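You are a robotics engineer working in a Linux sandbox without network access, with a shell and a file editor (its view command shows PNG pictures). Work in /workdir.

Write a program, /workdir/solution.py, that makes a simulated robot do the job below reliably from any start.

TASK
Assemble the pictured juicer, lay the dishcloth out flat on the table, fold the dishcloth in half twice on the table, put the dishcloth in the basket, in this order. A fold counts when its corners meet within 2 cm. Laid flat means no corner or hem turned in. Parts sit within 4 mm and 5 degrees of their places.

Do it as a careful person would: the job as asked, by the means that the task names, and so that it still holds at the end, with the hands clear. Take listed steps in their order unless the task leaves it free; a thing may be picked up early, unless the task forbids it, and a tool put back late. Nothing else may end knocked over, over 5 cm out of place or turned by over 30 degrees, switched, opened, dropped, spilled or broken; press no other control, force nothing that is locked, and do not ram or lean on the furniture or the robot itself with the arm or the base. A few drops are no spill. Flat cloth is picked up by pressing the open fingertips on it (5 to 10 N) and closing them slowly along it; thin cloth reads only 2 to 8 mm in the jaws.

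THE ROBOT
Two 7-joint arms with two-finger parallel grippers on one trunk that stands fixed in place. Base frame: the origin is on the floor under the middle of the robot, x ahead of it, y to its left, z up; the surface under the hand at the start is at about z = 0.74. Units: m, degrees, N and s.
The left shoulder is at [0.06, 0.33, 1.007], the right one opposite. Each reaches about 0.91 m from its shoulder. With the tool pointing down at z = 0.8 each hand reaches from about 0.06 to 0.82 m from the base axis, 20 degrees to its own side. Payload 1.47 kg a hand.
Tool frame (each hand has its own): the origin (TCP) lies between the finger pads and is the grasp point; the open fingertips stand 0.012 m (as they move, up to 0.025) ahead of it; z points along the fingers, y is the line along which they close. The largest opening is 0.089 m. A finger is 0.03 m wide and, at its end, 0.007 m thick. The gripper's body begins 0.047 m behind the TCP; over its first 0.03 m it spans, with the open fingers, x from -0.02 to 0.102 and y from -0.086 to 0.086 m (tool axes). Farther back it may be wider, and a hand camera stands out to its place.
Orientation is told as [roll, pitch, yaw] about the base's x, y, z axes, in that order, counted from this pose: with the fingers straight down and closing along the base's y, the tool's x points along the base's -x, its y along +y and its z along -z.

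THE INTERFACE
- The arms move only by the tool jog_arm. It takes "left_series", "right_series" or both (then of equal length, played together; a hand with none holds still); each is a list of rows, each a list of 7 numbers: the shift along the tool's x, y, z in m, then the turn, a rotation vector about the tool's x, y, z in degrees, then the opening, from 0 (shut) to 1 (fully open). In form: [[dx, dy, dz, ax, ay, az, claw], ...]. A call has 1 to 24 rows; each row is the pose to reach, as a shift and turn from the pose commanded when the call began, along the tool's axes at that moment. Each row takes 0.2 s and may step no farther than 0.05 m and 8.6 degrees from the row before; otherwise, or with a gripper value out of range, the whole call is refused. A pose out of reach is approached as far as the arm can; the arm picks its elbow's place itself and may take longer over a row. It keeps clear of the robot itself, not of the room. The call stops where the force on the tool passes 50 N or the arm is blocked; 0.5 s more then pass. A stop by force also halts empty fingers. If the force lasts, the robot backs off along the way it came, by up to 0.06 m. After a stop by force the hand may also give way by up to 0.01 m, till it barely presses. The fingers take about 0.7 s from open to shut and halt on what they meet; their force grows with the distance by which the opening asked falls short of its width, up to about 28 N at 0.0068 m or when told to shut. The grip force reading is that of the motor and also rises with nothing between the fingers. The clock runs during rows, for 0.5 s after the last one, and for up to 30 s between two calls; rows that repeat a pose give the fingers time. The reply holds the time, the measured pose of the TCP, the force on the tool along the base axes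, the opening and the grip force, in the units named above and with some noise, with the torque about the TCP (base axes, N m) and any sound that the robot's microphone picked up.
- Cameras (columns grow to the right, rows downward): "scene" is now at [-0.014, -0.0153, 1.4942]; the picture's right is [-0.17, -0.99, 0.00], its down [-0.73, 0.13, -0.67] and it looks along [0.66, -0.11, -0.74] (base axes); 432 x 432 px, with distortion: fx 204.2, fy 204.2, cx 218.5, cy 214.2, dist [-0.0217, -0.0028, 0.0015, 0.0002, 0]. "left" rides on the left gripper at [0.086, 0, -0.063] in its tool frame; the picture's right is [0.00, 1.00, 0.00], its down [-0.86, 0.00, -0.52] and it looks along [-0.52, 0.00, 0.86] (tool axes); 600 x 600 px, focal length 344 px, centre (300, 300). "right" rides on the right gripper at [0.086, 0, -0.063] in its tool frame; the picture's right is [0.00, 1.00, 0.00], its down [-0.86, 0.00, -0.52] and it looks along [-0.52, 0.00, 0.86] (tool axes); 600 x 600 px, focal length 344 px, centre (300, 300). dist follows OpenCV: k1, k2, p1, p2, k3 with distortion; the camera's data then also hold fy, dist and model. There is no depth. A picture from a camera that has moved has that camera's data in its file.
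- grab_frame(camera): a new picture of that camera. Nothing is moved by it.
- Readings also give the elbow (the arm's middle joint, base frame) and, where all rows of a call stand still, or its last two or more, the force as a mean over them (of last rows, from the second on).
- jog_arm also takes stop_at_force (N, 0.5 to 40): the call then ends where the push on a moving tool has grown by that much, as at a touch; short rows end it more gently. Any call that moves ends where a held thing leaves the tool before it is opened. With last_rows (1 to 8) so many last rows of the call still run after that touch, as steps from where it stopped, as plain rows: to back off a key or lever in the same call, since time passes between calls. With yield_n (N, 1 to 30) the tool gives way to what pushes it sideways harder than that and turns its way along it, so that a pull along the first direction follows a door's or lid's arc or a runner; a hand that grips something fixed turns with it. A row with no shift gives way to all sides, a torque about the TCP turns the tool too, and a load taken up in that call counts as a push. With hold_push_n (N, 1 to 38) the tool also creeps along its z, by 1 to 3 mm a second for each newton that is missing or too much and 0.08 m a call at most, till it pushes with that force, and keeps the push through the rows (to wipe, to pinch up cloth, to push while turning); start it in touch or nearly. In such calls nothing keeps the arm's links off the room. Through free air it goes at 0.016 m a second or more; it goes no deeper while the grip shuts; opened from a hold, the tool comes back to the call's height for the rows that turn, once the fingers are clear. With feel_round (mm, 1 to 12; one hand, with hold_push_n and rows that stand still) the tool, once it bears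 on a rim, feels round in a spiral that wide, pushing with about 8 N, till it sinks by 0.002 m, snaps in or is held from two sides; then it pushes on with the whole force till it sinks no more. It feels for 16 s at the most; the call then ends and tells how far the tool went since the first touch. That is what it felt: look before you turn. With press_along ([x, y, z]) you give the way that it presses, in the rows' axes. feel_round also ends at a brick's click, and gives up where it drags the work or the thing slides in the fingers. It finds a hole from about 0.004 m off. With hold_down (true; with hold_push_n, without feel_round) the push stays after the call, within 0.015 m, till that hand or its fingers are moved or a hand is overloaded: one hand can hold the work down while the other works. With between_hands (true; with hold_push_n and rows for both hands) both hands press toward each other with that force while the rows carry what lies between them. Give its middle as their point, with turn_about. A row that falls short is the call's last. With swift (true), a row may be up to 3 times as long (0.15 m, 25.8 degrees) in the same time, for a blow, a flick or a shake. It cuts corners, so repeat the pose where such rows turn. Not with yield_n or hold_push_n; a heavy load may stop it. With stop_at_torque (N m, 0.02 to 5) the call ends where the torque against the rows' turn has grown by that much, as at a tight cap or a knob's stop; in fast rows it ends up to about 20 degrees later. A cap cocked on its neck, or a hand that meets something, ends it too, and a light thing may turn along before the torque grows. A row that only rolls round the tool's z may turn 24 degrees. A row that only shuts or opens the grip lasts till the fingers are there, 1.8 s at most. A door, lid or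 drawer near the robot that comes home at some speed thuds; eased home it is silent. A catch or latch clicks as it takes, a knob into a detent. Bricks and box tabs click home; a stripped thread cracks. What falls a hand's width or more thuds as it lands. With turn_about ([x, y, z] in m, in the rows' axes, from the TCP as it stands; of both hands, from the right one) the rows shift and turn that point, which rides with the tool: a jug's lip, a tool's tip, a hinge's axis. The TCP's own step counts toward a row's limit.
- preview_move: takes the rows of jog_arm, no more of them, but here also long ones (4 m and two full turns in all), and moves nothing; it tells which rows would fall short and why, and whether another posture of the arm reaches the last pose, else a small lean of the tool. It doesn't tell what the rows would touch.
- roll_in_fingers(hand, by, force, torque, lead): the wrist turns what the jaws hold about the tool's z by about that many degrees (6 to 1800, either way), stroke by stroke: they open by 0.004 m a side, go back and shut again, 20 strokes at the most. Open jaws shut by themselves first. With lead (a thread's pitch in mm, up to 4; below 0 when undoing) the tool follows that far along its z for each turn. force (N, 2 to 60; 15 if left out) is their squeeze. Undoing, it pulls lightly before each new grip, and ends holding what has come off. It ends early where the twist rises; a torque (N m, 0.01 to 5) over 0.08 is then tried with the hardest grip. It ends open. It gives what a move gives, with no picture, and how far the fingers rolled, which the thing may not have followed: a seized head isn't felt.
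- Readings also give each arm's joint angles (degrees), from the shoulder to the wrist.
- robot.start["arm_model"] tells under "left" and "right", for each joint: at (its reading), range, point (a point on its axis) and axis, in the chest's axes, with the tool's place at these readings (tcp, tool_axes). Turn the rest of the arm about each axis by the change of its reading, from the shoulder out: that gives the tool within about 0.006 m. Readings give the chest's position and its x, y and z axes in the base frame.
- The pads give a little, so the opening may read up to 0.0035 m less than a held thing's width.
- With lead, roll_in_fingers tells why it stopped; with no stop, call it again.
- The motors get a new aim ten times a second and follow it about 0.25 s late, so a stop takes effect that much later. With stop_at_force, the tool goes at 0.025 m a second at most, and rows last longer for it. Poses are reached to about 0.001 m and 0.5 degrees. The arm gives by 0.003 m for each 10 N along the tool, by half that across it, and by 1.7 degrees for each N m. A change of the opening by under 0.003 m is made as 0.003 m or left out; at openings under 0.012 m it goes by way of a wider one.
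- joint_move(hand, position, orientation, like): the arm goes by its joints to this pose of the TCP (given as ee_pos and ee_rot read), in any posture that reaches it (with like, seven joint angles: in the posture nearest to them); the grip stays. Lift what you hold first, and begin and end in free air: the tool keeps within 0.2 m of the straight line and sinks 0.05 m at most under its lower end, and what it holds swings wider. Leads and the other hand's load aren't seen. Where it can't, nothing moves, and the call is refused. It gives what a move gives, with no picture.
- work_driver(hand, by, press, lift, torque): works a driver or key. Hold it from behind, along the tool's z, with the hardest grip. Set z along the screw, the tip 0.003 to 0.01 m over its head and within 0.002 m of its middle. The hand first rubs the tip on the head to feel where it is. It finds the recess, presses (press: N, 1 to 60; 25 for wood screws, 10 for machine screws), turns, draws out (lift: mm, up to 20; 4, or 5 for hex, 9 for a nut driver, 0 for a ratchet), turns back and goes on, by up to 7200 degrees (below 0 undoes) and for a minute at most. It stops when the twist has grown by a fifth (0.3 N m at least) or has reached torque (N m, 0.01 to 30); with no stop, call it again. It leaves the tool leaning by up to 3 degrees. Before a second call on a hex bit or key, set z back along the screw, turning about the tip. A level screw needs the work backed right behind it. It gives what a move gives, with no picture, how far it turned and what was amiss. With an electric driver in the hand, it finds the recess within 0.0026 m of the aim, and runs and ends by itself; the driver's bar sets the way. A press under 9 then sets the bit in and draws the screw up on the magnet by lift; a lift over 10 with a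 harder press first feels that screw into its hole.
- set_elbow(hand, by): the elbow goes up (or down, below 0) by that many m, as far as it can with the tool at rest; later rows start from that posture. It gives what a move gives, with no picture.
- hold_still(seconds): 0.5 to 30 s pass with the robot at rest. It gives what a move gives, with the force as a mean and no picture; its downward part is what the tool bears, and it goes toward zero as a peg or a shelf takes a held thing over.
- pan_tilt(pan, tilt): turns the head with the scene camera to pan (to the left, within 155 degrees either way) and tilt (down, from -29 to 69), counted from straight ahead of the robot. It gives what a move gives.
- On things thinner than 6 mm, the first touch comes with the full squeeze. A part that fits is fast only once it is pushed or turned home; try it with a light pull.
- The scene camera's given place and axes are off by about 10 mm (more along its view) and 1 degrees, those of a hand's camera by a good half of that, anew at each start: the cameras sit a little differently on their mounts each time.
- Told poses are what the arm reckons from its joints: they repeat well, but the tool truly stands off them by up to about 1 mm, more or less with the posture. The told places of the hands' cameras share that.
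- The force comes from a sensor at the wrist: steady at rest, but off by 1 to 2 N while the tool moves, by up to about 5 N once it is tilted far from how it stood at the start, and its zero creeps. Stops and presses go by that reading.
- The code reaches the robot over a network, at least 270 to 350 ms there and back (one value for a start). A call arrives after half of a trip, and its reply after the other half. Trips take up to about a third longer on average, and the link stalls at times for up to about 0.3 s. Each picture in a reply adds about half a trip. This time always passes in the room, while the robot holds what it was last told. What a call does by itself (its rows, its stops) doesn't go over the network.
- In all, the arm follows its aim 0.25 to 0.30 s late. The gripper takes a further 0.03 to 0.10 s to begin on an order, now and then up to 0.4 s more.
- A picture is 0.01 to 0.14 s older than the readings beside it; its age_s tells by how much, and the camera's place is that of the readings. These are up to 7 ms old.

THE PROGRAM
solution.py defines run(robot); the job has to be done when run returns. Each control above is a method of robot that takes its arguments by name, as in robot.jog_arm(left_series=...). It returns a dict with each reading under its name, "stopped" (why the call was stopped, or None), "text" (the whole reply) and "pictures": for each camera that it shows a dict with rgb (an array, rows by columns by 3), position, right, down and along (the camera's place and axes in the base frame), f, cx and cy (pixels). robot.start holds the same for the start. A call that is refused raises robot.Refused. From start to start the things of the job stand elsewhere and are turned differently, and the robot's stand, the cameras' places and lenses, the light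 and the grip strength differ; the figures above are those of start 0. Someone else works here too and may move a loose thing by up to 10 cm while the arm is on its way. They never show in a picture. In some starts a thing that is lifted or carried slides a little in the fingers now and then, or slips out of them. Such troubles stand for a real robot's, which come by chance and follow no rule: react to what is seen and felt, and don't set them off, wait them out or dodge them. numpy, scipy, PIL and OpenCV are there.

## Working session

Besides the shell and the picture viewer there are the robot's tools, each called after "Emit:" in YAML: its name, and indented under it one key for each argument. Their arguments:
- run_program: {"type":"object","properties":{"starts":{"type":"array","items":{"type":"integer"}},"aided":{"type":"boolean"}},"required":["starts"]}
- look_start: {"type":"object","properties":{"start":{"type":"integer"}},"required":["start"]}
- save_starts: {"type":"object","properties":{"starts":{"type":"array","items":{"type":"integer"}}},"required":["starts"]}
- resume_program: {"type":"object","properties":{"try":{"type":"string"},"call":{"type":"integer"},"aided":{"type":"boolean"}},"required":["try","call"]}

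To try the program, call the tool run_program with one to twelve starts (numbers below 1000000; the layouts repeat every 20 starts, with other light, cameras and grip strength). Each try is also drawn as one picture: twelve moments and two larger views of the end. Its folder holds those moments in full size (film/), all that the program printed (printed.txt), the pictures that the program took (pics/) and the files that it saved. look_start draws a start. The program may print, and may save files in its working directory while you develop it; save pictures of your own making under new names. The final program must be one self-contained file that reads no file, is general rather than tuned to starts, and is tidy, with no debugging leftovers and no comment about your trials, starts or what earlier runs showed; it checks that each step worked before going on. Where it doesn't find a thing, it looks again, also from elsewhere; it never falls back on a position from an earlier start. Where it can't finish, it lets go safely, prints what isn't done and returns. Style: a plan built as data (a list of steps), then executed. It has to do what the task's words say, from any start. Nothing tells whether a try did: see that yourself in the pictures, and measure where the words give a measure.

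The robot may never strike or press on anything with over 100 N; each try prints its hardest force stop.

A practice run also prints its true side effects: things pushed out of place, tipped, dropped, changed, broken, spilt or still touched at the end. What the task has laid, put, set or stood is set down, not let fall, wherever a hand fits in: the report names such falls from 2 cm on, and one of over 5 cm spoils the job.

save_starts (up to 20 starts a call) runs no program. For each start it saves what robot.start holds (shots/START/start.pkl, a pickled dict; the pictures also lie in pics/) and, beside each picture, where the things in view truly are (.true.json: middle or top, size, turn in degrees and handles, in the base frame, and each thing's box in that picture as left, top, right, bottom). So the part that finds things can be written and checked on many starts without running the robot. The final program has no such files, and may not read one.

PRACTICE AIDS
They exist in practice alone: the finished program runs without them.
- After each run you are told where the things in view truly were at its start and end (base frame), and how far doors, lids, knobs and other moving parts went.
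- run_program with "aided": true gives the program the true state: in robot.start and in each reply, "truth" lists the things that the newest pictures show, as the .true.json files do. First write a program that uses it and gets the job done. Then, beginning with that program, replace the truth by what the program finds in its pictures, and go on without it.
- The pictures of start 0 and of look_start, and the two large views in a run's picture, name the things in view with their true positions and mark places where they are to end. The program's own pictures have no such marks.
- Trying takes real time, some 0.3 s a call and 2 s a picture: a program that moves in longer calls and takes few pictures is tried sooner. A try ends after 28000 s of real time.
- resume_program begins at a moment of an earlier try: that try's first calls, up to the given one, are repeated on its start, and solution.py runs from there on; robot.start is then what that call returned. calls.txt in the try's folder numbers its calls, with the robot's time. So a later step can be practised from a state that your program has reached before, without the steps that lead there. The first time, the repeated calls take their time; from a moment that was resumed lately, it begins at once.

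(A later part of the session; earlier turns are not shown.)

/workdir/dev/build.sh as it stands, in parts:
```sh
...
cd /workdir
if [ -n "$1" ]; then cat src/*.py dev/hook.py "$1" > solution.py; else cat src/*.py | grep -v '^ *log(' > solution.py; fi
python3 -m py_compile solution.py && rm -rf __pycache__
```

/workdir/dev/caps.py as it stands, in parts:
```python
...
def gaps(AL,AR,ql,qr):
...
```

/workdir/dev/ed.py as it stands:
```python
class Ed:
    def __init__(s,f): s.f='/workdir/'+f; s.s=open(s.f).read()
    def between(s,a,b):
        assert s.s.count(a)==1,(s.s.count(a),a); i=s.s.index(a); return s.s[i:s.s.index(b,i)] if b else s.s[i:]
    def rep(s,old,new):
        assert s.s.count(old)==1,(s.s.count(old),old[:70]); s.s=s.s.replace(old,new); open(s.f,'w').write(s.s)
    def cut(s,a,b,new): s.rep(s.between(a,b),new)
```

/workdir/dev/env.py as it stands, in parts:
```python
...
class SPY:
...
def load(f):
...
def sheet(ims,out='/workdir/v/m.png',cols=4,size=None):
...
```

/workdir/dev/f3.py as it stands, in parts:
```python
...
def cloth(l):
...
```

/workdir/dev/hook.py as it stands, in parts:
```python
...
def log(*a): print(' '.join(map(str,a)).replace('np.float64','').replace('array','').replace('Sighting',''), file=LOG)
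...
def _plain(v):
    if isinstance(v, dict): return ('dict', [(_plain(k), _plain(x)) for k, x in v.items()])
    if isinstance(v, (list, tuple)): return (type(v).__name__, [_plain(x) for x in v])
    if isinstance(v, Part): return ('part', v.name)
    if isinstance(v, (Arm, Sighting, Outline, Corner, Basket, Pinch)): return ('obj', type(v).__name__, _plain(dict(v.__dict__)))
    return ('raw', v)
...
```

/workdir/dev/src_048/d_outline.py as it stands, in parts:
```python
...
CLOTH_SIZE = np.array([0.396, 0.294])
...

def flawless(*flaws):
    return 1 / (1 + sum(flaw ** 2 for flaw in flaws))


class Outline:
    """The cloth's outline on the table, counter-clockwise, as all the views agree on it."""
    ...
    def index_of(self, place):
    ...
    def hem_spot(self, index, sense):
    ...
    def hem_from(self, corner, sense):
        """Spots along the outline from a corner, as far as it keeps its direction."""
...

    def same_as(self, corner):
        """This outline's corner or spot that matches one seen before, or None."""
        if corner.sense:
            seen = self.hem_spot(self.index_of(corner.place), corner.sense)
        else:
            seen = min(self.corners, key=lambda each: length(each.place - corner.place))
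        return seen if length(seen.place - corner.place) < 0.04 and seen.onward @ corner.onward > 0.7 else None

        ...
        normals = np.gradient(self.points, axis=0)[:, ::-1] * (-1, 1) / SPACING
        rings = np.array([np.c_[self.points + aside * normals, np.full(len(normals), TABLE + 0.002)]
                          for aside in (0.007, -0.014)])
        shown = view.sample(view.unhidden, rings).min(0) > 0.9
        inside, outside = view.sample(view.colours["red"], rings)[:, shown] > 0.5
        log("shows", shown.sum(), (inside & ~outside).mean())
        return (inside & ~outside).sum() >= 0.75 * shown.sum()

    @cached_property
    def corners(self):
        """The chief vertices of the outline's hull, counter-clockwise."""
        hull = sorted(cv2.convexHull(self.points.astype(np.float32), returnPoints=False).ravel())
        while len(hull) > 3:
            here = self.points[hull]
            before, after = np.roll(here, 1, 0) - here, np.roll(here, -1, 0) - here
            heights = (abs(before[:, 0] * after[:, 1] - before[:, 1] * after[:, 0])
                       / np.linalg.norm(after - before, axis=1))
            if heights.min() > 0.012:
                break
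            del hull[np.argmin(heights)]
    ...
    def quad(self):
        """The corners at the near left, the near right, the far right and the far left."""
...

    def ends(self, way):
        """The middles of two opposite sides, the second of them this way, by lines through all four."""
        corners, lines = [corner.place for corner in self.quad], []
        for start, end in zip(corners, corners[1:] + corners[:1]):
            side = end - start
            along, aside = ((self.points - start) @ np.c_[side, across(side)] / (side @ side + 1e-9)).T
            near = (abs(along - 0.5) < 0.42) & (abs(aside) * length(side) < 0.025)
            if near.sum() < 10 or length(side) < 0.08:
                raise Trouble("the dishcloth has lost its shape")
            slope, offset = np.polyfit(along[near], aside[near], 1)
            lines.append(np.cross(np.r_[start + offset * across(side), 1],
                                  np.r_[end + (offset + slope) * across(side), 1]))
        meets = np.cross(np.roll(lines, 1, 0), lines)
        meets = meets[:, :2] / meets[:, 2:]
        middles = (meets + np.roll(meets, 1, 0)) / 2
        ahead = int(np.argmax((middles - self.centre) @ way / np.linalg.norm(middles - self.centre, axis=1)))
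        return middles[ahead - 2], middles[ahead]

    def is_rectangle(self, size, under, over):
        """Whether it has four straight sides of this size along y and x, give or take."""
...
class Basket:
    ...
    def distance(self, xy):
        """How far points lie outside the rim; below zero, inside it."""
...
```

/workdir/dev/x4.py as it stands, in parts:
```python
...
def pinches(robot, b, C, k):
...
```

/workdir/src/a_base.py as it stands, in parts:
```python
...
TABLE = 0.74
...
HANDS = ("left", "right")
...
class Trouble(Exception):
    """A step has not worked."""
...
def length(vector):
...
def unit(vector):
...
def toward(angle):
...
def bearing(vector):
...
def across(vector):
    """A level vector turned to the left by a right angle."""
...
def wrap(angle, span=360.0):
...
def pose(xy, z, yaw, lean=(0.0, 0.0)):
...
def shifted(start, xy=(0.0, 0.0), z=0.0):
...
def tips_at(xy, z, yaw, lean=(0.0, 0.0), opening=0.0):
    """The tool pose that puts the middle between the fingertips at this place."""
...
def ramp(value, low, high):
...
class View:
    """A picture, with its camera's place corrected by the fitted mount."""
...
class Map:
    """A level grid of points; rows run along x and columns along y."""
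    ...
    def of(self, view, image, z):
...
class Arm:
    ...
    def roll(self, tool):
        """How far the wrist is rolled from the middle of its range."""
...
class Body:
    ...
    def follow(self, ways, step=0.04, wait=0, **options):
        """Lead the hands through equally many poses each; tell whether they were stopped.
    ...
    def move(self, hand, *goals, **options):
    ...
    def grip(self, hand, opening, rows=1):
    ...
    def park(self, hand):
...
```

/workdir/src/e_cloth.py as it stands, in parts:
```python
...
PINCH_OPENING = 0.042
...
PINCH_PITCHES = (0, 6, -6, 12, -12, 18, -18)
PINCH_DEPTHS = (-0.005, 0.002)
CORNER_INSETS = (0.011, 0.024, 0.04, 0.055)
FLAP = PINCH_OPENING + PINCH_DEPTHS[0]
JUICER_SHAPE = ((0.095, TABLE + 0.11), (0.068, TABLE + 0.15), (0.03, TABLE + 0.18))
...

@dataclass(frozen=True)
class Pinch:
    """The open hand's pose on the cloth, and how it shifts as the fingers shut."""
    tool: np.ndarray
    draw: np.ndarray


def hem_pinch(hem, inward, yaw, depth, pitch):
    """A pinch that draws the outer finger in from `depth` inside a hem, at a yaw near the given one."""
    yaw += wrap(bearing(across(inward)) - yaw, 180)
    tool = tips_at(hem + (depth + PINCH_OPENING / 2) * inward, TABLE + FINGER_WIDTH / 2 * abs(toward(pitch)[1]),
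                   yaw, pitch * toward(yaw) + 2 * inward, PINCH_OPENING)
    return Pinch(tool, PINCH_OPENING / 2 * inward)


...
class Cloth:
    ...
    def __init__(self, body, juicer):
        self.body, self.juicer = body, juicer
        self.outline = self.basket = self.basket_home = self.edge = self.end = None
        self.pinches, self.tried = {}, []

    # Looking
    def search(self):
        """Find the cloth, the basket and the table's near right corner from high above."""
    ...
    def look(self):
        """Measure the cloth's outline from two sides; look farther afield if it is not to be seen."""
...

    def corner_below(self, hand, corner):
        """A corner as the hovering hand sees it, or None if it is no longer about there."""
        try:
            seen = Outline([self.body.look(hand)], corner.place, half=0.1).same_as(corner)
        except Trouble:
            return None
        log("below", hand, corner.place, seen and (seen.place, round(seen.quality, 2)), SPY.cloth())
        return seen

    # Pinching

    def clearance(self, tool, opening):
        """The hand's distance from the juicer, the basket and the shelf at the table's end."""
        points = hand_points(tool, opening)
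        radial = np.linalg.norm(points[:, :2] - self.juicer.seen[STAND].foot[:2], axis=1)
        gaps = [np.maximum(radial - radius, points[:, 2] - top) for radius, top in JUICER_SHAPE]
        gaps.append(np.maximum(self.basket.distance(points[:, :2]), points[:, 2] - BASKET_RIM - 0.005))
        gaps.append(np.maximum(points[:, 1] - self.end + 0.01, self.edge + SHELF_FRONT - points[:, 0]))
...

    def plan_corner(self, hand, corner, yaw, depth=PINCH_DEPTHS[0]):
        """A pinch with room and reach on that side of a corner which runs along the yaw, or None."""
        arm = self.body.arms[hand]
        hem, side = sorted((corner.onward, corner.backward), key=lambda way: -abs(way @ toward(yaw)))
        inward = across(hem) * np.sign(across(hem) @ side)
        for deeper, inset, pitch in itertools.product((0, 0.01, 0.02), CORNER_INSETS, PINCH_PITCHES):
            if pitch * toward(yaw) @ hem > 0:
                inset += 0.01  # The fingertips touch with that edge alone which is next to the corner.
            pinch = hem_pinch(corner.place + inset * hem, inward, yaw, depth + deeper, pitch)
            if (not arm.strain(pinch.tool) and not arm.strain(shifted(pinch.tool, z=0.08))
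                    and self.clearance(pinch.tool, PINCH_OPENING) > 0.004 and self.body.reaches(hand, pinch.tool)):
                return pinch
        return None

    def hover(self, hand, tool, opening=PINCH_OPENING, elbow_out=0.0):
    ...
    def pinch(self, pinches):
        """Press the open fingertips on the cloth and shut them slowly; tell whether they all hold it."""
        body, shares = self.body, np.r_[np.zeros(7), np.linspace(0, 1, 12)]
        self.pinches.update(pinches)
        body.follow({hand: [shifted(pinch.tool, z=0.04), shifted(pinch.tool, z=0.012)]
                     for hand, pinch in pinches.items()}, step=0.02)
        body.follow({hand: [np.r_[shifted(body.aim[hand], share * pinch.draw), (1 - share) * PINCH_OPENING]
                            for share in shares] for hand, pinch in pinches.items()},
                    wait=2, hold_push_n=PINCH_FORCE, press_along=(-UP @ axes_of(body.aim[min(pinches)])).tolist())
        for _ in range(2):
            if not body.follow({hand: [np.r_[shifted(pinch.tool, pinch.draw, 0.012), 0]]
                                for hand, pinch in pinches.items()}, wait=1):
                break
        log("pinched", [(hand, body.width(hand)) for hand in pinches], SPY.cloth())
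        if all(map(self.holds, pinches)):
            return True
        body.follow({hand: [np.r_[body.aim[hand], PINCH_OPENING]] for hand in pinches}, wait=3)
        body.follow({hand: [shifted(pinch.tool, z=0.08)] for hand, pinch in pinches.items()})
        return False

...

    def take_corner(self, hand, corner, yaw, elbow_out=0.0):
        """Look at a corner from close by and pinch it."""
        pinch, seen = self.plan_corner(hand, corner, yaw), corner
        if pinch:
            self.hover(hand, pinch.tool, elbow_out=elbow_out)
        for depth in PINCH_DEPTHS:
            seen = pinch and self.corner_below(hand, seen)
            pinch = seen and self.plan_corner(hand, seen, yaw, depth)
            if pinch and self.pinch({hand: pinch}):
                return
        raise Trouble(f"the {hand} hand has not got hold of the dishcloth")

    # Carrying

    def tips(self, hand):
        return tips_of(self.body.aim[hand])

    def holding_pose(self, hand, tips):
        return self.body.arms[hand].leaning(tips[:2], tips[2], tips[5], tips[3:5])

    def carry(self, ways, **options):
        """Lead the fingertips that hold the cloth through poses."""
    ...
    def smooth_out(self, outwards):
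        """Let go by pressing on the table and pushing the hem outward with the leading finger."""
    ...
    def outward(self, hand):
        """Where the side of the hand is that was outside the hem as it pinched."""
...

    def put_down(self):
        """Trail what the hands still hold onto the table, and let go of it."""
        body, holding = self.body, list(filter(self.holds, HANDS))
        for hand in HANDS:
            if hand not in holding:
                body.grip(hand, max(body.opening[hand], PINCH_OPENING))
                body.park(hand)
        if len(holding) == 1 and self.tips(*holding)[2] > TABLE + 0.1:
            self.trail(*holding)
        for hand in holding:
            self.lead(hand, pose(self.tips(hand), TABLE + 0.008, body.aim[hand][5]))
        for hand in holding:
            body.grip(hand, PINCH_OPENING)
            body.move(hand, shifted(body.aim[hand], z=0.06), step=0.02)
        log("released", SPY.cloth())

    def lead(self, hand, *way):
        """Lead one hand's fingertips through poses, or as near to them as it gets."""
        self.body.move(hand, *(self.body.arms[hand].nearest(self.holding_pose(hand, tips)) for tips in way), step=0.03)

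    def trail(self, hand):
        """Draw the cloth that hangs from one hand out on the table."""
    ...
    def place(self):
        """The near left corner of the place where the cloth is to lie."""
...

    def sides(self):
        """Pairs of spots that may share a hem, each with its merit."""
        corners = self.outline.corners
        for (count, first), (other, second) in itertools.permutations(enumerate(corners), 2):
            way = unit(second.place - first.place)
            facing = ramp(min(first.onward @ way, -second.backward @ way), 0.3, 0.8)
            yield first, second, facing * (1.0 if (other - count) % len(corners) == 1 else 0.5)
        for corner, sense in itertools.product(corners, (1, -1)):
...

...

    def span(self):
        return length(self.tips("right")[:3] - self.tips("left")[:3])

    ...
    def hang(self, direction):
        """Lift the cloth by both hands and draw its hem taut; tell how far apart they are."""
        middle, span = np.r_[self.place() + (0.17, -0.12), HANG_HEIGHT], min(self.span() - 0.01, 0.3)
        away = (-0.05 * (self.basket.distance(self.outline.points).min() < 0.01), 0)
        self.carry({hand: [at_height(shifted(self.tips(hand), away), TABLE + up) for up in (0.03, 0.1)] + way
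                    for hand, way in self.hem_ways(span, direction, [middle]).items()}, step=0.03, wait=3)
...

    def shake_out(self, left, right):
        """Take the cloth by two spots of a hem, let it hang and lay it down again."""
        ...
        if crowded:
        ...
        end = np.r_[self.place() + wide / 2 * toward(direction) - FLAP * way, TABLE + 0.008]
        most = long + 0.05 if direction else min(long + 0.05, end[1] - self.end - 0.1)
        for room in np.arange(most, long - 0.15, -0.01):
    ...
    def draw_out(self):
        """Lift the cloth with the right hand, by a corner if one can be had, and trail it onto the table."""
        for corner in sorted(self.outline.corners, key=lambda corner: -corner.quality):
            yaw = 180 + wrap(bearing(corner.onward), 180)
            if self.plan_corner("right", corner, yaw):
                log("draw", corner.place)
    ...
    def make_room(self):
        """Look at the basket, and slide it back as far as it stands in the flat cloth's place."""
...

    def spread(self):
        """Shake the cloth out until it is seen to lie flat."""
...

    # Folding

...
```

```bash
cd /workdir && python3 dev/sum.py 48 | cut -c1-330; grep -n "blocked" runs/048_start66/log.txt | head -3 | cut -c1-100
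```

```text
60 0.42@40 [0.227] 0.91@74 !!@82 SLIP the left hand has not got hold of the dishcloth 0.93@99 [0.354] 0.99@131 [0.379] oor@151 1.0@163 [0.326] oor@182 oor@183 1.0@195 [0.341] oor@214 oor@215 1.0@227 !!RuntimeError: rounds wall 1310 sim 550.1
61 0.44@40 [0.277] 0.98@74 [0.372] 1.0@106 FLAT@106 open 1.0 up 10/10/5/8 sides 295/390/293/395 F1@125 4/11 w3.7 F2@177 8 w5.9 oor@199 IN@207 18 wall 1178 sim 480.0
62 0.45@40 [0.244] 0.93@76 [0.347] 0.91@108 [0.387] 0.96@144 [0.325] 0.81@175 [0.338] 1.0@207 [0.331] 1.0@239 !!RuntimeError: rounds wall 1440 sim 551.4
63 0.42@40 [0.258] 0.82@76 [0.420] 0.56@110 [0.356] 0.46@146 [0.368] 0.78@178 [0.346] 0.98@210 [0.371] 1.0@242 FLAT@242 open 1.0 up 3/0/0/11 sides 287/390/295/387 F1@262 4/11 w2.7 F2@314 12 w6.7 IN@344 14 wall 1965 sim 823.8
64 0.42@40 !!@49 SLIP the right hand has not got hold of the dishcloth 0.47@64 [0.420] oor@84 0.52@98 [0.362] oor@117 0.53@131 [0.420] oor@151 0.52@165 [0.420] oor@185 0.51@199 [0.357] 0.79@233 !!RuntimeError: rounds wall 1391 sim 562.8
65 0.45@40 [0.252] 0.98@74 [0.373] oor@94 1.0@106 FLAT@106 open 1.0 up 2/6/5/4 sides 295/393/293/394 F1@126 5/9 w3.6 F2@178 9 w6.8 IN@209 26 wall 1251 sim 483.8
66 0.45@40 [0.247] 0.9@74 !@92 stopped in row 21 (left hand): the arm w !!@92 SLIP a hand is held up with the dishcloth !@93 stopped in row 13 (left hand): the force oor@99 0.19@111 0.19@116 draw 0.39@140 [0.362] 0.64@172 [0.414] 0.76@208 [0.331] 0.98@242 FLAT@242 open 0.98 up 6/14/1/14 sides 290/391/292/381 F1@262 15/24 w4.4 F2
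69 0.42@40 [0.261] 0.96@73 [0.372] 1.0@104 FLAT@104 open 1.0 up 12/8/0/4 sides 293/385/295/398 F1@123 10/12 w4.0 F2@175 11 w5.7 IN@206 15 wall 1212 sim 491.2
73 0.46@40 [0.255] 0.98@73 [0.368] oor@90 1.0@104 FLAT@104 open 1.0 up 0/8/0/11 sides 293/387/294/394 F1@123 5/11 w3.6 F2@175 16 w6.5 oor@197 oor@198 IN@205 16 wall 1111 sim 482.9
74 0.43@40 [0.263] 0.96@74 [0.343] 0.99@106 [0.384] 0.99@138 FLAT@138 open 0.99 up 1/12/0/2 sides 296/391/293/394 F1@158 5/8 w3.2 F2@210 18 w6.4 IN@240 33 wall 1432 sim 561.1
76 0.41@40 [0.270] 0.94@76 [0.362] 0.87@108 [0.382] 1.0@139 FLAT@139 open 1.0 up 7/0/7/1 sides 294/392/294/392 F1@158 5/9 w2.7 oor@202 oor@203 F2@210 22 w14.1 IN@240 13 wall 1313 sim 553.0
79 0.45@40 [0.240] 0.91@85 [0.358] oor@103 1.0@117 FLAT@117 open 1.0 up 3/5/0/10 sides 291/392/296/395 F1@136 5/9 w3.9 F2@189 13 w5.9 IN@219 17 wall 1249 sim 509.9
127:  #92 226.9 jog_a 24  l [0.2953, -0.5035, 1.1248] [76.6, 8.2, -178.6] F[-0.6, -0.2, -1.9] w0.003
```

```bash
cd /workdir && python3 dev/lg.py 48 66 74 100 | cut -c1-260; python3 dev/lg.py 48 60 74 84 | cut -c1-240;  python3 dev/lg.py 48 64 40 50 | cut -c1-240
```

```text
look (OUT area .102 whole 1 size .363 .299 [(0.282 -.528 .86) (0.579 -.526 .76) (0.574 -.18 .51) (0.31 -.165 .45) (0.291 -.196 .08)] (CLOTH [[.571 -.202 .758] [.579 -.526 .741] [.285 -.53 .744] [.331 -.17 .741]] .9 .768))
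rect [-.032   .003  -.049 -.029] -.019 .011 [(0.45) (0.86) (0.76) (0.51)]
side 1.172 [ .574 -.180] 0 [ .578 -.526] 0
  #75 183.3 j 16  r [.5639 -.5154 .8441] [1.9 .1 88.4] F[-.1 -.2 .4] w0.0423
below right [ .578 -.526] (([ .579 -.527 ]) (0.81)) (CLOTH [[.571 -.202 .758] [.579 -.526 .741] [.285 -.53 .744] [.331 -.17 .741]] .9 .768)
  #77 186.1 j 5  r [.5642 -.5161 .7762] [2.1 .1 90.1] F[-.3 .0 -.2] w0.0423
  #78 191.2 j 21 {hold_push_n: 8} r [.547 -.5161 .7666] [1.4 .3 90.2] F[1.92 -.05 7.44] w0.0024
  #79 192.5 j 2  r [.5432 -.5154 .7723] [2.0 .1 90.1] F[.3 .0 -.2] w0.0024
pinched [(right .002)] (CLOTH [[.572 -.205 .758] [.542 -.525 .747] [.289 -.533 .745] [.331 -.17 .741]] .86 .768)
  #80 198.4 j 24  l [.5569 -.1459 .9779] [2.6 11.5 100.0] F[.4 -.2 -.2] w0.042
  #81 200.5 j 5  l [.5608 -.1978 .8464] [2.0 11.8 97.2] F[.5 .1 .1] w0.042
below left [ .574 -.180] (([ .578 -.183]) (0.64)) (CLOTH [[.572 -.205 .758] [.543 -.525 .748] [.289 -.533 .745] [.331 -.17 .741]] .86 .768)
  #83 203.1 j 5  l [.5657 -.2011 .7791] [1.9 11.8 96.2] F[.6 .1 .0] w0.042
  #84 208.2 j 21 {hold_push_n: 8} l [.5472 -.2057 .7683] [1.4 12.6 96.3] F[2.63 -1.57 7.6] w0.0032
  #85 209.5 j 2  l [.5436 -.2023 .7722] [1.9 12.2 96.2] F[.5 -2.6 .4] w0.0032
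pinched [(left .003)] (CLOTH [[.544 -.21 .768] [.543 -.524 .747] [.288 -.53 .745] [.331 -.168 .741]] .8 .768)
  #86 214.0 j 18  l [.4627 -.137 1.1566] [-5.6 6.9 90.5] F[.23 .45 .31] w0.0032 r [.4684 -.4382 1.1518] [.1 -.3 90.9] F[-.34 .23 .02] w0.0024
  #87 215.4 hold_ 0 {seconds: .5} l [.4628 -.1369 1.1566] [-5.6 6.9 90.5] F[.5 .19 .02] w0.0032
hung .298 .007 (CLOTH [[.463 -.144 1.152] [.469 -.447 1.127] [.468 -.453 .865] [.433 -.094 .886]] .12 1.152)
  #88 217.0 j 7 {stop_at_force: 3} l [.4628 -.1311 1.1577] [-5.1 6.3 90.4] F[.5 -.9 -.1] w0.0032 r [.4679 -.4432 1.1522] [.1 -.3 90.9] F[.2 1.3 -.1] w0.0024 STOP stopped in row 2 (right hand): force
  #89 218.4 hold_ 0 {seconds: .5} l [.4633 -.1315 1.1563] [-4.7 5.8 90.5] F[.4 -.52 .0] w0.0032
stretched .309 .839 (CLOTH [[.463 -.139 1.152] [.468 -.453 1.127] [.476 -.455 .865] [.425 -.097 .885]] .1 1.152)
  #90 219.8 j 6 {stop_at_force: 3} l [.463 -.1298 1.156] [-4.3 5.3 90.7] F[.3 -1.6 .0] w0.0032 r [.4684 -.4446 1.1516] [.1 -.4 90.9] F[.1 2.1 .1] w0.0024 STOP stopped in row 2 (right hand): force
  #91 221.2 hold_ 0 {seconds: .5} l [.4631 -.1299 1.1563] [-3.8 5.0 90.6] F[.45 -1.99 -.01] w0.0032
stretched .312 2.114 (CLOTH [[.463 -.137 1.151] [.469 -.454 1.127] [.477 -.454 .864] [.423 -.097 .886]] .08 1.151)
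  #92 226.9 j 24  l [.2953 -.5035 1.1248] [76.6 8.2 -178.6] F[-.6 -.2 -1.9] w0.0032 r [.5814 -.559 1.15] [-29.6 11.1 171.4] F[-.6 -.9 .4] w0.0024 STOP stopped in row 21 (left hand): the arm was blocked (arm near the other arm)
SLIP a hand is held up with the dishcloth
  #93 230.2 j 13  l [.3122 -.5013 .8556] [62.7 17.6 -174.4] F[-.2 1.1 -.7] w0.0 STOP stopped in row 13 (left hand): the force on the tool passed its limit at 50 N (the readings are from after the stop)
  #94 233.8 j 13  r [.5792 -.5493 .7714] [.1 -.6 174.3] F[-3.2 1.6 13.6] w0.0024
  #95 235.7 j 3  l [.3113 -.5009 .8546] [62.7 17.5 -174.3] F[.66 .51 .23] w0.042
  #96 237.4 j 3  l [.3119 -.5009 .9143] [62.6 17.5 -174.3] F[.9 .5 -.2] w0.042
  #97 240.6 j 3  r [.5798 -.5493 .7734] [.3 -.6 174.3] F[-.05 -.23 1.31] w0.042
  #98 242.1 j 3  r [.577 -.5476 .8238] [.3 -1.1 174.3] F[.1 .1 -.4] w0.0423
released (CLOTH [[.498 -.616 .767] [.574 -.515 .759] [.67 -.568 .741] [.505 -.565 .743]] .19 .793)
  #99 244.1 j 6  l [.3124 -.501 1.0464] [62.5 17.4 -174.3] F[.9 .7 .3] w0.042  left hand OOR: row 5 (row 5: the arm would meet the other arm; short by .033 m and .0 degrees)
  #100 248.2 joint 0  l [.2989 .55 1.1201] [.0 -.1 179.8] F[.6 .2 .1] w0.042
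look (OUT area .104 whole 1 size .381 .296 [(0.211 -.555 .8) (0.505 -.541 .76) (0.475 -.169 .29) (0.216 -.178 .67)] (CLOTH [[.479 -.171 .741] [.506 -.541 .741] [.212 -.555 .741] [.218 -.194 .741]] .91 .771))
rect [-.019  .000 -.022 -.035] -.006 .018 [(0.67) (0.8) (0.76) (0.29)]
side .691 [ .478 -.182] -1 [ .505 -.541] 0
  #75 182.1 j 16  r [.4902 -.5306 .8434] [2.1 -.1 90.1] F[.8 .6 -.2] w0.0422
below right [ .505 -.541] (([ .506 -.541]) (0.78)) (CLOTH [[.479 -.171 .741] [.506 -.541 .741] [.212 -.555 .741] [.218 -.194 .741]] .91 .771)
  #77 184.7 j 5  r [.491 -.5309 .7755] [2.3 -.2 90.6] F[.8 .1 -.2] w0.0422
  #78 189.7 j 21 {hold_push_n: 8} r [.474 -.5319 .7659] [1.4 .2 90.7] F[2.81 .85 7.31] w0.0026
  #79 191.1 j 2  r [.4705 -.5311 .7731] [1.9 .0 90.7] F[.9 .3 -.5] w0.0026
pinched [(right .002)] (CLOTH [[.481 -.169 .741] [.471 -.542 .749] [.218 -.559 .741] [.217 -.195 .741]] .91 .769)
  #80 197.0 j 24  l [.4652 -.1969 .9719] [1.9 .0 100.9] F[-.4 -.2 -.6] w0.0419
  #81 198.8 j 4  l [.4665 -.1964 .8439] [1.8 .0 101.0] F[-.2 -.2 -.2] w0.0419
below left [ .478 -.182] None (CLOTH [[.481 -.169 .741] [.471 -.542 .749] [.218 -.559 .741] [.217 -.195 .741]] .91 .769)
SLIP the left hand has not got hold of the dishcloth
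  #83 200.9 j 3  l [.466 -.1962 .8442] [1.8 .1 101.0] F[-.08 .02 -.34] w0.0419
  #84 203.4 j 8  l [.4227 -.1408 1.1197] [1.8 .1 101.0] F[.6 .1 -.8] w0.0419
look (OUT area .047 whole 1 size .297 .234 [(0.317 -.338 .37) (0.562 -.325 .46) (0.584 -.302 .41) (0.573 -.208 .17) (0.549 -.155 .45) (0.329 -.1 .81) (0.276 -.181 .11)] (CLOTH [[.542 -.156 .741] [.561 -.325 .741] [.343 -.262 .741] [.327 -.0
side .363 [ .328 -.099] 0 [ .548 -.155] 0
  #41 91.4 joint 0  r [.5382 -.1706 1.0232] [1.9 .3 179.5] F[.0 -.6 -.3] w0.0888
  #42 93.7 j 6  r [.5381 -.1705 .8431] [2.0 -.3 179.5] F[-.3 -.3 .0] w0.0415
below right [ .548 -.155] (([ .548 -.154]) (0.56)) (CLOTH [[.542 -.156 .741] [.561 -.325 .741] [.343 -.262 .741] [.327 -.099 .741]] .42 .799)
  #44 96.3 j 5  r [.5377 -.1698 .7758] [2.1 -.3 -179.4] F[-.4 .0 .5] w0.0415
  #45 101.3 j 21 {hold_push_n: 8} r [.5392 -.1883 .7693] [1.8 .2 -179.5] F[.04 1.89 7.16] w0.0
  #46 102.6 j 2  r [.5375 -.1905 .7737] [2.0 .0 -179.6] F[-.1 .2 .0] w0.0
pinched [(right .0)] (CLOTH [[.576 -.168 .741] [.559 -.329 .741] [.344 -.262 .741] [.327 -.099 .741]] .43 .799)
  #47 104.7 j 4  r [.5377 -.1904 .7739] [2.0 .0 -179.6] F[-.28 .0 -.04] w0.042
  #48 106.0 j 2  r [.5378 -.1697 .8421] [2.0 .1 -179.6] F[.1 -.3 -.3] w0.042
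below right [ .548 -.154] None (CLOTH [[.58 -.192 .741] [.545 -.339 .741] [.345 -.264 .741] [.324 -.097 .741]] .47 .773)
SLIP the right hand has not got hold of the dishcloth
  #50 108.9 j 3  l [.3007 .5502 1.1197] [.1 .0 179.9] F[.17 -.03 -.45] w0.0888
```

```bash
cd /workdir && python3 - <<'EOF'
import glob,re
rows=[]
for d in sorted(glob.glob('runs/04[78]_start*')):
    L=open(d+'/log.txt').read().split('\n')
    for i,l in enumerate(L):
        if l.startswith('pinched') and l.count("'left'")+l.count("'right'")==1:
            w=float(re.search(r"(?:left|right)', ([\d.e-]+)",l)[1])
            j=max(k for k in range(i) if 'hold_push_n' in L[k])
            z=lambda s:[float(x) for x in re.search(r'[lr] \[([^\]]*)\] \[([^\]]*)\]',s).group(1).split(',')][2]
            rows.append((w,round((z(L[j])-z(L[j-1])+.012)*1000,1),d[5:],L[j].split()[0]))
import collections
print('ok  ',sorted(collections.Counter(round(r[1]) for r in rows if r[0]>.0007).items()))
print('fail',[r for r in rows if r[0]<=.0007])
EOF
```

```text
ok   [(0, 5), (1, 30), (2, 76), (3, 26), (4, 9), (5, 6), (6, 1)]
fail [(0.0, 0.3, '047_start54', '#79'), (0.0, 5.7, '047_start55', '#42'), (0.0, 7.8, '047_start55', '#48'), (0.0, 1.2, '047_start56', '#107'), (0.0, -0.0, '047_start56', '#143'), (0.0, 0.8, '047_start56', '#150'), (0.0, 0.2, '047_start56', '#177'), (0.0, 1.5, '047_start56', '#183'), (0.0, 1.2, '047_start59', '#142'), (0.0, 5.5, '048_start64', '#45')]
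```

```bash
cd /workdir && cat > /tmp/e6.py <<'EOF'
exec(open('/workdir/dev/ed.py').read())
O=Ed('src/d_outline.py')
O.rep('''def flawless(''','''@dataclass(frozen=True)
class Hem:
    """Spots of one hem for the two hands; of what is not between them, `share` lies beyond the left one."""
    left: Corner
    right: Corner
    share: float = 0.5
    long: bool = False


def flawless(''')
O.rep('''    def same_as(self, corner):
        """This outline's corner or spot that matches one seen before, or None."""
''','''    def far_hem(self, inset):
        """Spots of the far long hem, clear of its corners and of a flap at the left; None unless it lies open."""
        right, left = (corner.place for corner in self.quad[2:])
        lack = max(CLOTH_SIZE[0] - length(left - right), 0)
        if self.area < 0.72 * CLOTH_SIZE.prod() or lack > 0.065:
            return None
        along, aside = unit(left - right), max(inset, lack)
        return Hem(self.hem_spot(self.index_of(left - aside * along), -1),
                   self.hem_spot(self.index_of(right + inset * along), 1),
                   (aside + lack) / (aside + lack + inset), long=True)

    def likely_hems(self):
        """Pairs of spots that may share a hem, each with its merit."""
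        for first, second in itertools.permutations(self.corners, 2):
            way = unit(second.place - first.place)
            bulge = ((first.place - self.points) @ across(way)).max()
            facing = ramp(min(first.onward @ way, -second.backward @ way), 0.3, 0.8)
            yield first, second, facing * ramp(bulge, 0.07, 0.02)
        for corner, sense in itertools.product(self.corners, (1, -1)):
            for spot in self.hem_from(corner, sense):
                yield corner, spot, 0.35 * ramp(length(spot.place - corner.place), 0.05, 0.3)

    def same_as(self, corner):
        """This outline's corner or spot that matches one seen before, else that one itself."""
''')
O.rep('''        return seen if length(seen.place - corner.place) < 0.04 and seen.onward @ corner.onward > 0.7 else None''',
'''        return seen if length(seen.place - corner.place) < 0.06 and seen.onward @ corner.onward > 0.6 else corner''')
O.cut('''    def ends(self, way)''','''        corners, lines =''','''    @cached_property
    def frame(self):
        """Where the lines through its four sides meet, in the order of the quad."""
''')
O.rep('''        meets = meets[:, :2] / meets[:, 2:]
        middles = (meets + np.roll(meets, 1, 0)) / 2
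''','''        return meets[:, :2] / meets[:, 2:]

    def ends(self, way):
        """The middles of two opposite sides, the second of them this way."""
        middles = (self.frame + np.roll(self.frame, 1, 0)) / 2
''')
E=Ed('src/e_cloth.py')
E.rep('''PINCH_DEPTHS = (-0.005, 0.002)
''','''PINCH_DEPTH = -0.005
''')
E.rep('''FLAP = PINCH_OPENING + PINCH_DEPTHS[0]''','''FLAP = PINCH_OPENING + PINCH_DEPTH''')
E.rep('''def hem_pinch(hem, inward, yaw, depth, pitch):''','''def hem_pinch(hem, inward, yaw, depth, lean, pitch):''')
E.rep('''pitch * toward(yaw) + 2 * inward, PINCH''','''pitch * toward(yaw) + lean * inward, PINCH''')
E.rep('''        self.pinches, self.tried = {}, []
''','''        self.pinches, self.tried, self.perch = {}, [], 0.0
''')
E.cut('''    def corner_below(''','''    # Pinching''','''    def corner_below(self, hand, corner):
        """A corner as the hovering hand sees it."""
        seen = Outline([self.body.look(hand)], corner.place, half=0.1).same_as(corner)
        log("below", hand, corner.place, seen is not corner and (seen.place, round(seen.quality, 2)), SPY.cloth())
        return seen

''')
E.rep('''    def plan_corner(self, hand, corner, yaw, depth=PINCH_DEPTHS[0]):''','''    def plan_corner(self, hand, corner, yaw, depth=PINCH_DEPTH, lean=2):''')
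E.rep('''depth + deeper, pitch)''','''depth + deeper, lean, pitch)''')
E.rep('''        for _ in range(2):
            if not body.follow({hand: [np.r_[shifted(pinch.tool, pinch.draw, 0.012), 0]]''','''        self.perch = max(body.tool(hand)[2] - pinch.tool[2] for hand, pinch in pinches.items())
        for _ in range(2):
            if not body.follow({hand: [np.r_[shifted(pinch.tool, pinch.draw, 0.012), 0]]''')
E.cut('''    def take_corner(''','''    # Carrying''','''    def take_corner(self, hand, corner, yaw, elbow_out=0.0):
        """Look at a corner from close by and pinch it; try deeper, or leaning if a finger rested on a ridge."""
        self.hover(hand, self.plan_corner(hand, corner, yaw).tool, elbow_out=elbow_out)
        depth, lean = PINCH_DEPTH, 2
        for _ in range(3):
            corner = self.corner_below(hand, corner)
            pinch = self.plan_corner(hand, corner, yaw, depth, lean)
            if not pinch:
                break
            if self.pinch({hand: pinch}):
                return
            if self.perch > 0.004:
                lean = min(lean + math.degrees(self.perch / PINCH_OPENING), 16)
            else:
                depth, lean = depth + 0.007, 2
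        raise Trouble(f"the {hand} hand has not got hold of the dishcloth")

''')
E.cut('''    def put_down(self)''','''    def lead(''','''    def put_down(self):
        """Trail what a hand still holds onto the table, and let go of it."""
        body, keeper = self.body, next(filter(self.holds, reversed(HANDS)), None)
        for hand in HANDS:
            if hand != keeper:
                body.grip(hand, max(body.opening[hand], PINCH_OPENING))
                body.park(hand)
        if keeper:
            if self.tips(keeper)[2] > TABLE + 0.1:
                self.trail(keeper)
            self.lead(keeper, pose(self.tips(keeper), TABLE + 0.008, body.aim[keeper][5]))
            body.grip(keeper, PINCH_OPENING)
            body.move(keeper, shifted(body.aim[keeper], z=0.06), step=0.02)
        log("released", SPY.cloth())

''')
E.cut('''    def sides(self)''','''    def span(self)''','''    def can_take(self, hem):
        yaw = bearing(hem.left.place - hem.right.place)
        return self.plan_corner("left", hem.left, yaw) and self.plan_corner("right", hem.right, yaw)

    def best_hem(self):
        """The two spots that most surely share a hem and that the hands can take, or None."""
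        choices = []
        for *pair, merit in self.outline.likely_hems():
            left, right = sorted(pair, key=lambda spot: spot.place @ toward(-45))
            places, apart = np.r_[left.place, right.place], length(left.place - right.place)
            merit *= left.quality * right.quality * ramp(apart, 0.14, 0.2) * ramp(apart, 0.415, 0.402)
            choices.append((merit * 0.5 ** sum(length(places - each) < 0.06 for each in self.tried), Hem(left, right)))
        for merit, hem in sorted(choices, key=lambda choice: -choice[0]):
            if merit > 0.004 and self.can_take(hem):
                log("side", round(merit, 3), hem.left.place, hem.left.sense, hem.right.place, hem.right.sense)
                self.tried.append(np.r_[hem.left.place, hem.right.place])
                return hem
        return None

''')
E.rep('''        away = (-0.05 * (self.basket.distance(self.outline.points).min() < 0.01), 0)
''','''        gaps = self.basket.distance(self.outline.points)
        away = 0.06 * (gaps.min() < 0.01) * unit(self.outline.points[gaps.argmin()] - self.basket.centre)
''')
E.cut('''    def shake_out(''','''        most = long''','''    def shake_out(self, hem):
        """Take the cloth by two spots of a hem, let it hang and lay it down again."""
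        direction = bearing(hem.right.place - hem.left.place)
        crowded = direction > -70 or not hem.long
        self.take_corner("right", hem.right, direction + 180, elbow_out=0.18 * crowded)
        if crowded:
            tips = self.tips("right")
            self.carry({"right": [pose(tips, TABLE + 0.03, tips[5], (0, 30 * ramp(tips[1] - self.end, 0.1, 0.25)))]})
        self.take_corner("left", hem.left, direction + 180)
        span, corner = self.hang(np.clip(direction, -90, -20)), self.place()
        if hem.long or span > 0.31:
            direction, way, (wide, long) = -90, toward(180), CLOTH_SIZE
        else:
            direction, way, (long, wide) = 0, toward(90), CLOTH_SIZE
            corner[0] = max(self.edge - 0.02, 0.2)
        middle = corner + (span / 2 + hem.share * (wide - span)) * toward(direction)
        end = np.r_[middle - FLAP * way, TABLE + 0.008]
''')
E.rep('''            yaw = 180 + wrap(bearing(corner.onward), 180)
            if self.plan''','''            yaw = 180 + wrap(bearing(corner.onward), 180)
            if self.plan''')
E.cut('''    def spread(self)''','''    # Folding''','''    def iron_corners(self):
        """Where the cloth is flat but for curled corners, stroke those outward."""
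        frame = self.outline.frame
        for count, corner in enumerate(frame):
            cut = np.linalg.norm(self.outline.points - corner, axis=1).min()
            if cut > 0.007:
                way = unit(unit(corner - frame[count - 1]) + unit(corner - frame[count - 3]))
                yaw = 180 + wrap(bearing(across(way)), 180)
                tool = tips_at(corner - min(2 * cut + 0.014, 0.05) * way, TABLE + 0.001, yaw)
                log("iron", count, cut)
                self.hover("right", tool, 0.0)
                self.body.move("right", shifted(tool, z=0.008), step=0.02)
                self.smooth_out({"right": way})

    def lies_flat(self):
        outline = self.look()
        return (outline.is_rectangle(CLOTH_SIZE, 0.014, 0.01) and min(corner.quality for corner in outline.quad) > 0.4
                and outline.points[:, 0].min() > self.edge - 0.012)

    def spread(self):
        """Shake the cloth out until it is seen to lie flat.

        The far long hem is preferred: laid down at the near side, it is turned over and can be stroked flat.
        """
        self.look()
        for count in range(14):
            hem = self.outline.far_hem(0.03 + 0.012 * ((count + 2) % 3))
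            log("far", hem and (hem.left.place, hem.right.place, hem.share, bool(self.can_take(hem))))
            if not (hem and self.can_take(hem)):
                hem = self.best_hem()
            try:
                self.shake_out(hem) if hem else self.draw_out()
            except Trouble:
                log("SLIP", sys.exc_info()[1])
                self.put_down()
            self.make_room()
            if self.lies_flat():
                return
        raise Trouble("the dishcloth does not lie flat")

''')
H=Ed('dev/hook.py')
H.rep('Basket, Pinch))','Basket, Pinch, Hem))')
EOF
python3 /tmp/e6.py && cat > dev/t_open.py <<'EOF'
exec(open('/workdir/dev/env.py').read())
S=pickle.load(open('/workdir/dev/cache/outlines.pkl','rb'))
for k,e in S.items():
    if 'flat' not in e['step'] or e['open']<0.93: continue
    O=object.__new__(Outline); O.__dict__.update({a:b for a,b in e['outline'].items() if a not in('quad','corners')})
    try: F=O.frame
    except Trouble: print(k,'noframe'); continue
    sides=np.linalg.norm(np.roll(F,-1,0)-F,axis=1)-np.tile(CLOTH_SIZE,2)
    cuts=[np.linalg.norm(O.points-c,axis=1).min() for c in F]
    true=np.array([e['corners'][np.argmin(np.linalg.norm(e['corners'][:,:2]-c,axis=1))] for c in F])
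    dep=np.array([(O.points-c)@across(unit(s)) for c,s in zip(F,np.roll(F,-1,0)-F)]).min(0)
    far=np.linalg.norm(O.points[:,None]-F,axis=2).min(1)>.05
    I=lambda v:' '.join('%3d'%round(1000*x) for x in v)
    flat=O.is_rectangle(CLOTH_SIZE,.014,.01) and min(c.quality for c in O.quad)>.4
    print('%d %d %3d'%k,'%.2f'%e['open'],int(flat),'A%.3f'%(O.area/CLOTH_SIZE.prod()),'sides',I(sides),'| cut',I(cuts),'| off',I(np.linalg.norm(true[:,:2]-F,axis=1)),'| up',I(true[:,2]-.741),'| dep',I([dep[far].min(),dep[far].max()]),'q',I([c.quality/10 for c in O.quad]))
EOF
python3 dev/t_open.py
```

```text
47 50  66 0.97 0 A0.957 sides  -9  -2 -25   1 | cut   0   6   4   1 | off   2   2   4   3 | up   0   9   1   0 | dep  -2   5 q  45  45  82  65
47 50  95 0.99 1 A0.996 sides  -7   2   2  -1 | cut   1   0   4   3 | off   2   1   2   3 | up  12  10   0   5 | dep  -2   2 q  73  77  88  81
47 51  98 1.00 0 A0.993 sides  -5   1  -1   0 | cut   1   3   2   5 | off   2   6   1   6 | up   3  15   0  13 | dep  -3   2 q  29  69  90  77
47 51 127 0.99 1 A0.994 sides  -6   0   1   0 | cut   1   1   5   2 | off   4   4   2   1 | up   5   1   0   1 | dep  -2   2 q  67  93  73  73
47 52  67 0.95 0 A0.950 sides -17   0 -20  -4 | cut   1   1   3   1 | off   4   3   0  18 | up   0   8   0   0 | dep  -1   2 q  78  83  82  30
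47 52  96 1.00 1 A0.997 sides  -3   1  -3   2 | cut   1   1   3   3 | off   1   3   2   1 | up   5   9   0   6 | dep  -2   2 q  82  81  90  88
47 53  66 0.93 0 A0.906 sides -27  -2 -31 -12 | cut   3   4   4   1 | off   6   3   3   9 | up   0   0   3   0 | dep  -2   2 q  71  83  77  76
47 53  95 0.98 0 A0.971 sides -19  -2   3  -3 | cut   2   1   3   6 | off   9   2   1   3 | up  16   8   0   6 | dep  -4   4 q  93  79  88  82
47 53 124 1.00 1 A0.983 sides  -6  -3  -5   0 | cut   2   3   1   1 | off   3   4   3   3 | up   5   0   0   6 | dep  -2   1 q  75  78  84  79
47 54  67 0.95 0 A0.942 sides -17  -7 -22   3 | cut   7   3   5   2 | off  17   4   7  15 | up   0   0  14   0 | dep  -1   1 q  68  84  45  79
47 54 102 0.99 0 A0.982 sides  -9  -1   2  -3 | cut   9   6   2   5 | off  11   6   2   4 | up  16   0   0   9 | dep  -2   2 q  70  45  84  88
47 55 179 0.99 1 A0.987 sides  -5   0  -1  -3 | cut   1   1   3   1 | off   5   2   3   1 | up   0   2   6  11 | dep  -2   2 q  79  79  85  85
47 56  66 0.97 0 A0.949 sides -22  -1  -2 -12 | cut   0   3   5  10 | off   9   5   4  14 | up   0   0   0   4 | dep  -4   3 q  75  73  74  70
47 56 131 0.98 0 A0.981 sides  -9   1   3  -7 | cut   7   1   5   5 | off  16   1   4   3 | up   0   0   0   3 | dep  -3   2 q  25  77  77  86
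47 56 165 0.96 0 A0.951 sides   1 -16 -19   3 | cut  12   6   3  10 | off  17   3  19  10 | up   0   0   0   6 | dep  -6  13 q  24  80  69  78
47 56 198 0.96 0 A0.952 sides  -2 -18 -11   4 | cut  13   3   3  15 | off  18   1  11  14 | up   0   0   0   4 | dep  -8   8 q  23  86  74  74
47 57  68 0.99 0 A0.976 sides -18  -4   2   3 | cut   2   1   2   6 | off  10   3   2   5 | up   0   4   2   0 | dep  -3   3 q  67  83  77  82
47 57  97 1.00 1 A1.001 sides  -3   0   0   2 | cut   1   1   2   1 | off   1   2   1   2 | up   4   8   0   7 | dep  -3   3 q  87  75  94  85
47 58  96 0.96 0 A0.971 sides   0 -11  -4   0 | cut  14   3   4   4 | off  14   6   3   2 | up   0   0   1   0 | dep  -4   6 q  65  47  72  59
47 58 125 1.00 1 A1.007 sides  -4   1   3   3 | cut   2   0   4   3 | off   2   3   2   2 | up   8   9   0   8 | dep  -2   2 q  78  77  85  83
47 59  66 0.94 0 A0.913 sides   0 -12 -18  -9 | cut   3   7   4   3 | off   2   8  14   8 | up   0   5   4   0 | dep  -8  54 q  80  83  77  81
47 59  95 0.95 0 A0.931 sides   0 -27 -16  -4 | cut   5   3   0   1 | off   2   5   8   8 | up   2  12   0   7 | dep  -8   7 q  83  80  71  77
48 60  99 0.93 0 A0.918 sides -12   1 -45  -6 | cut   9   5   6   6 | off  20   4   4  31 | up   0   0   0   0 | dep  -3   4 q  69  78  67  43
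48 60 131 0.99 0 A0.987 sides  -5   0   2  -3 | cut  19   3   4   6 | off  43   2   3   4 | up   0   0   0   0 | dep  -3   2 q  23  82  75  64
48 60 163 1.00 0 A0.997 sides  -1   1  -1   1 | cut   1   1   4  19 | off   4   3   1  26 | up   9   7   0  23 | dep  -2   2 q  78  77  82  24
48 60 195 1.00 0 A1.000 sides  -4   1   1   3 | cut  16   2   3   4 | off  37   1   2   0 | up   0   0   0   0 | dep  -2   2 q  28  81  82  88
48 60 227 1.00 0 A1.001 sides  -3   3   1   1 | cut   0   1   3  17 | off   4   4   2  18 | up  10   8   0  24 | dep  -2   2 q  69  76  90  16
48 61  74 0.98 0 A0.964 sides -10  -1 -18   0 | cut   4   3   4   1 | off   1   4   4  10 | up   0   2   1   0 | dep  -3   4 q  61  92  78  81
48 61 106 1.00 1 A1.001 sides  -3   0  -1   3 | cut   2   2   2   2 | off   3   5   3   4 | up  10  10   5   8 | dep  -2   2 q  79  75  82  76
48 62  76 0.93 0 A0.933 sides -16  -1 -38   2 | cut   1   1   4   1 | off  13   4   4  25 | up   0   7   1   0 | dep  -3   5 q  74  81  80  73
48 62 144 0.96 0 A0.931 sides   1  16  -7 -48 | cut  10  15   6   7 | off  27  13   5   7 | up -50   1   3   0 | dep -15   8 q  58  90  82  61
48 62 207 1.00 0 A0.998 sides  -6   0   4   3 | cut  16   0   4   4 | off  32   3   4   4 | up  19   5   5   0 | dep  -2   2 q  22  72  81  83
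48 62 239 1.00 0 A1.004 sides   0   3  -1   2 | cut   2   5   3  19 | off   4   4   1  33 | up  12   0   0   0 | dep  -2   1 q  74  51  82  23
48 63 210 0.98 0 A0.973 sides -12  -1  -2  -1 | cut   6  11   5   6 | off   1   5   4   7 | up  13  -8   0   5 | dep  -2   2 q  59  46  72  68
48 63 242 1.00 1 A0.993 sides  -3  -2  -5   5 | cut   6   5   3   2 | off  11   5   5   3 | up  11   0   0   3 | dep  -2   2 q  46  69  86  85
48 65  74 0.98 0 A0.966 sides -12   1  -4  -7 | cut   1   7   4  12 | off  16   5   1  15 | up   0   0   0   0 | dep  -3   3 q  70  67  76  80
48 65 106 1.00 1 A0.997 sides  -4   0  -2   2 | cut   1   0   3   3 | off   2   0   2   2 | up   2   6   5   4 | dep  -3   2 q  86  81  76  84
48 66 242 0.98 1 A0.979 sides  -1  -1 -10  -2 | cut   6   0   1   1 | off   5   3   3   7 | up   6  14   1  14 | dep  -2   2 q  90  79  80  77
48 69  73 0.96 0 A0.952 sides -17  -2 -21   0 | cut   1   1   3   4 | off  14   3   2  17 | up   0   3   5   0 | dep  -1   2 q  83  85  81  46
48 69 104 1.00 1 A0.992 sides  -9   0   1   0 | cut   1   1   3   3 | off   1   2   2   2 | up  12   8   0   4 | dep  -3   2 q  74  82  90  89
48 73  73 0.98 0 A0.968 sides  -8  -1  -3  -8 | cut  14   3   4   9 | off  22   2   2  14 | up   0   0   4   0 | dep  -2   2 q  40  77  80  66
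48 73 104 1.00 1 A0.999 sides  -3   1   1   0 | cut   4   1   3   4 | off   5   2   2   4 | up   0   8   0  11 | dep  -3   2 q  69  65  86  76
48 74  74 0.96 0 A0.946 sides -17  -2 -23   0 | cut   2   3   4   2 | off   5   3   2  17 | up   0   0  12   0 | dep  -2   2 q  66  86  60  78
48 74 106 0.99 0 A0.977 sides  -9  -5   1  -2 | cut   2   4   4   4 | off   2   3   4   5 | up   7   0   0   9 | dep  -3   3 q  58  57  85  78
48 74 138 0.99 1 A0.979 sides  -5  -2  -6  -3 | cut   0   2   1   1 | off   3   5   2   3 | up   2   0  12   1 | dep  -2   1 q  81  84  79  90
48 76  76 0.94 0 A0.940 sides -17  -1 -23  -5 | cut   1   2   4   2 | off  12   5   2  12 | up   0   0   0   4 | dep  -1   2 q  71  70  78  68
48 76 139 1.00 1 A0.990 sides  -6  -2   0   0 | cut   1   2   4   5 | off   3   4   2   4 | up   1   7   0   7 | dep  -2   1 q  82  82  86  84
48 79 117 1.00 1 A1.003 sides  -4   1   0   3 | cut   3   1   3   2 | off   4   2   1   3 | up   3   5   0  10 | dep  -2   1 q  74  85  86  76
```

```bash
cd /workdir && cat > /tmp/t.py <<'EOF'
exec(open('/workdir/dev/env.py').read())
S=pickle.load(open('/workdir/dev/cache/outlines.pkl','rb')); rows=[]; ims=[]
for k,e in S.items():
    if 'flat' not in e['step'] or e['open']<0.95: continue
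    O=object.__new__(Outline); O.__dict__.update({a:b for a,b in e['outline'].items() if a not in('quad','corners')})
    F=O.frame
    for i,c in enumerate(F):
        d=np.linalg.norm(O.points-c,axis=1); t=e['corners'][np.argmin(np.linalg.norm(e['corners'][:,:2]-c,axis=1))]
        rows.append((round(1000*t[2]-741),round(1000*length(t[:2]-c)),round(1000*d.min()),round(1000*O.raised[d<d.min()+.012].max(),1),k,i))
        if d.min()>.008:
            for f in e['files']:
                v=View(load(f),*e['cam']); g=Map(c+.02*unit(O.centre-c),.05,.0005); im=np.clip(g.of(v,v.rgb,.742)[::-1,::-1]*1.3,0,255).astype(np.uint8).copy(); cv2.putText(im,f'{k[1]}@{k[2]} {rows[-1][:4]}',(2,12),0,.38,(255,255,255)); ims.append(im)
for r in sorted(rows,key=lambda r:-r[2])[:18]: print(r)
print()
for lo,hi in ((-9,2),(3,6),(7,10),(11,30)): print(lo,hi,np.percentile([r[3] for r in rows if lo<=r[0]<=hi],[5,25,50,75,95]))
sheet(ims,cols=8)
EOF
python3 /tmp/t.py
```

```text
(0, 43, 19, np.float64(1.5), (48, 60, 131), 0)
(23, 26, 19, np.float64(7.6), (48, 60, 163), 3)
(0, 33, 19, np.float64(2.9), (48, 62, 239), 3)
(24, 18, 17, np.float64(8.2), (48, 60, 227), 3)
(0, 37, 16, np.float64(4.8), (48, 60, 195), 0)
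(19, 32, 16, np.float64(2.8), (48, 62, 207), 0)
(4, 14, 15, np.float64(1.7), (47, 56, 198), 3)
(1, 13, 15, np.float64(1.5), (48, 62, 144), 1)
(0, 14, 14, np.float64(7.5), (47, 58, 96), 0)
(0, 22, 14, np.float64(4.7), (48, 73, 73), 0)
(0, 18, 13, np.float64(3.1), (47, 56, 198), 0)
(0, 17, 12, np.float64(2.7), (47, 56, 165), 0)
(0, 15, 12, np.float64(2.7), (48, 65, 74), 3)
(-8, 5, 11, np.float64(4.3), (48, 63, 210), 1)
(4, 14, 10, np.float64(1.9), (47, 56, 66), 3)
(6, 10, 10, np.float64(2.6), (47, 56, 165), 3)
(-50, 27, 10, np.float64(2.2), (48, 62, 144), 0)
(16, 11, 9, np.float64(4.7), (47, 54, 102), 0)

-9 2 [1.1  1.8  2.   2.9  5.57]
3 6 [1.  1.9 2.4 2.9 4.7]
7 10 [2.425 3.025 3.8   4.25  5.625]
11 30 [2.79  3.625 4.35  5.4   7.63 ]
```

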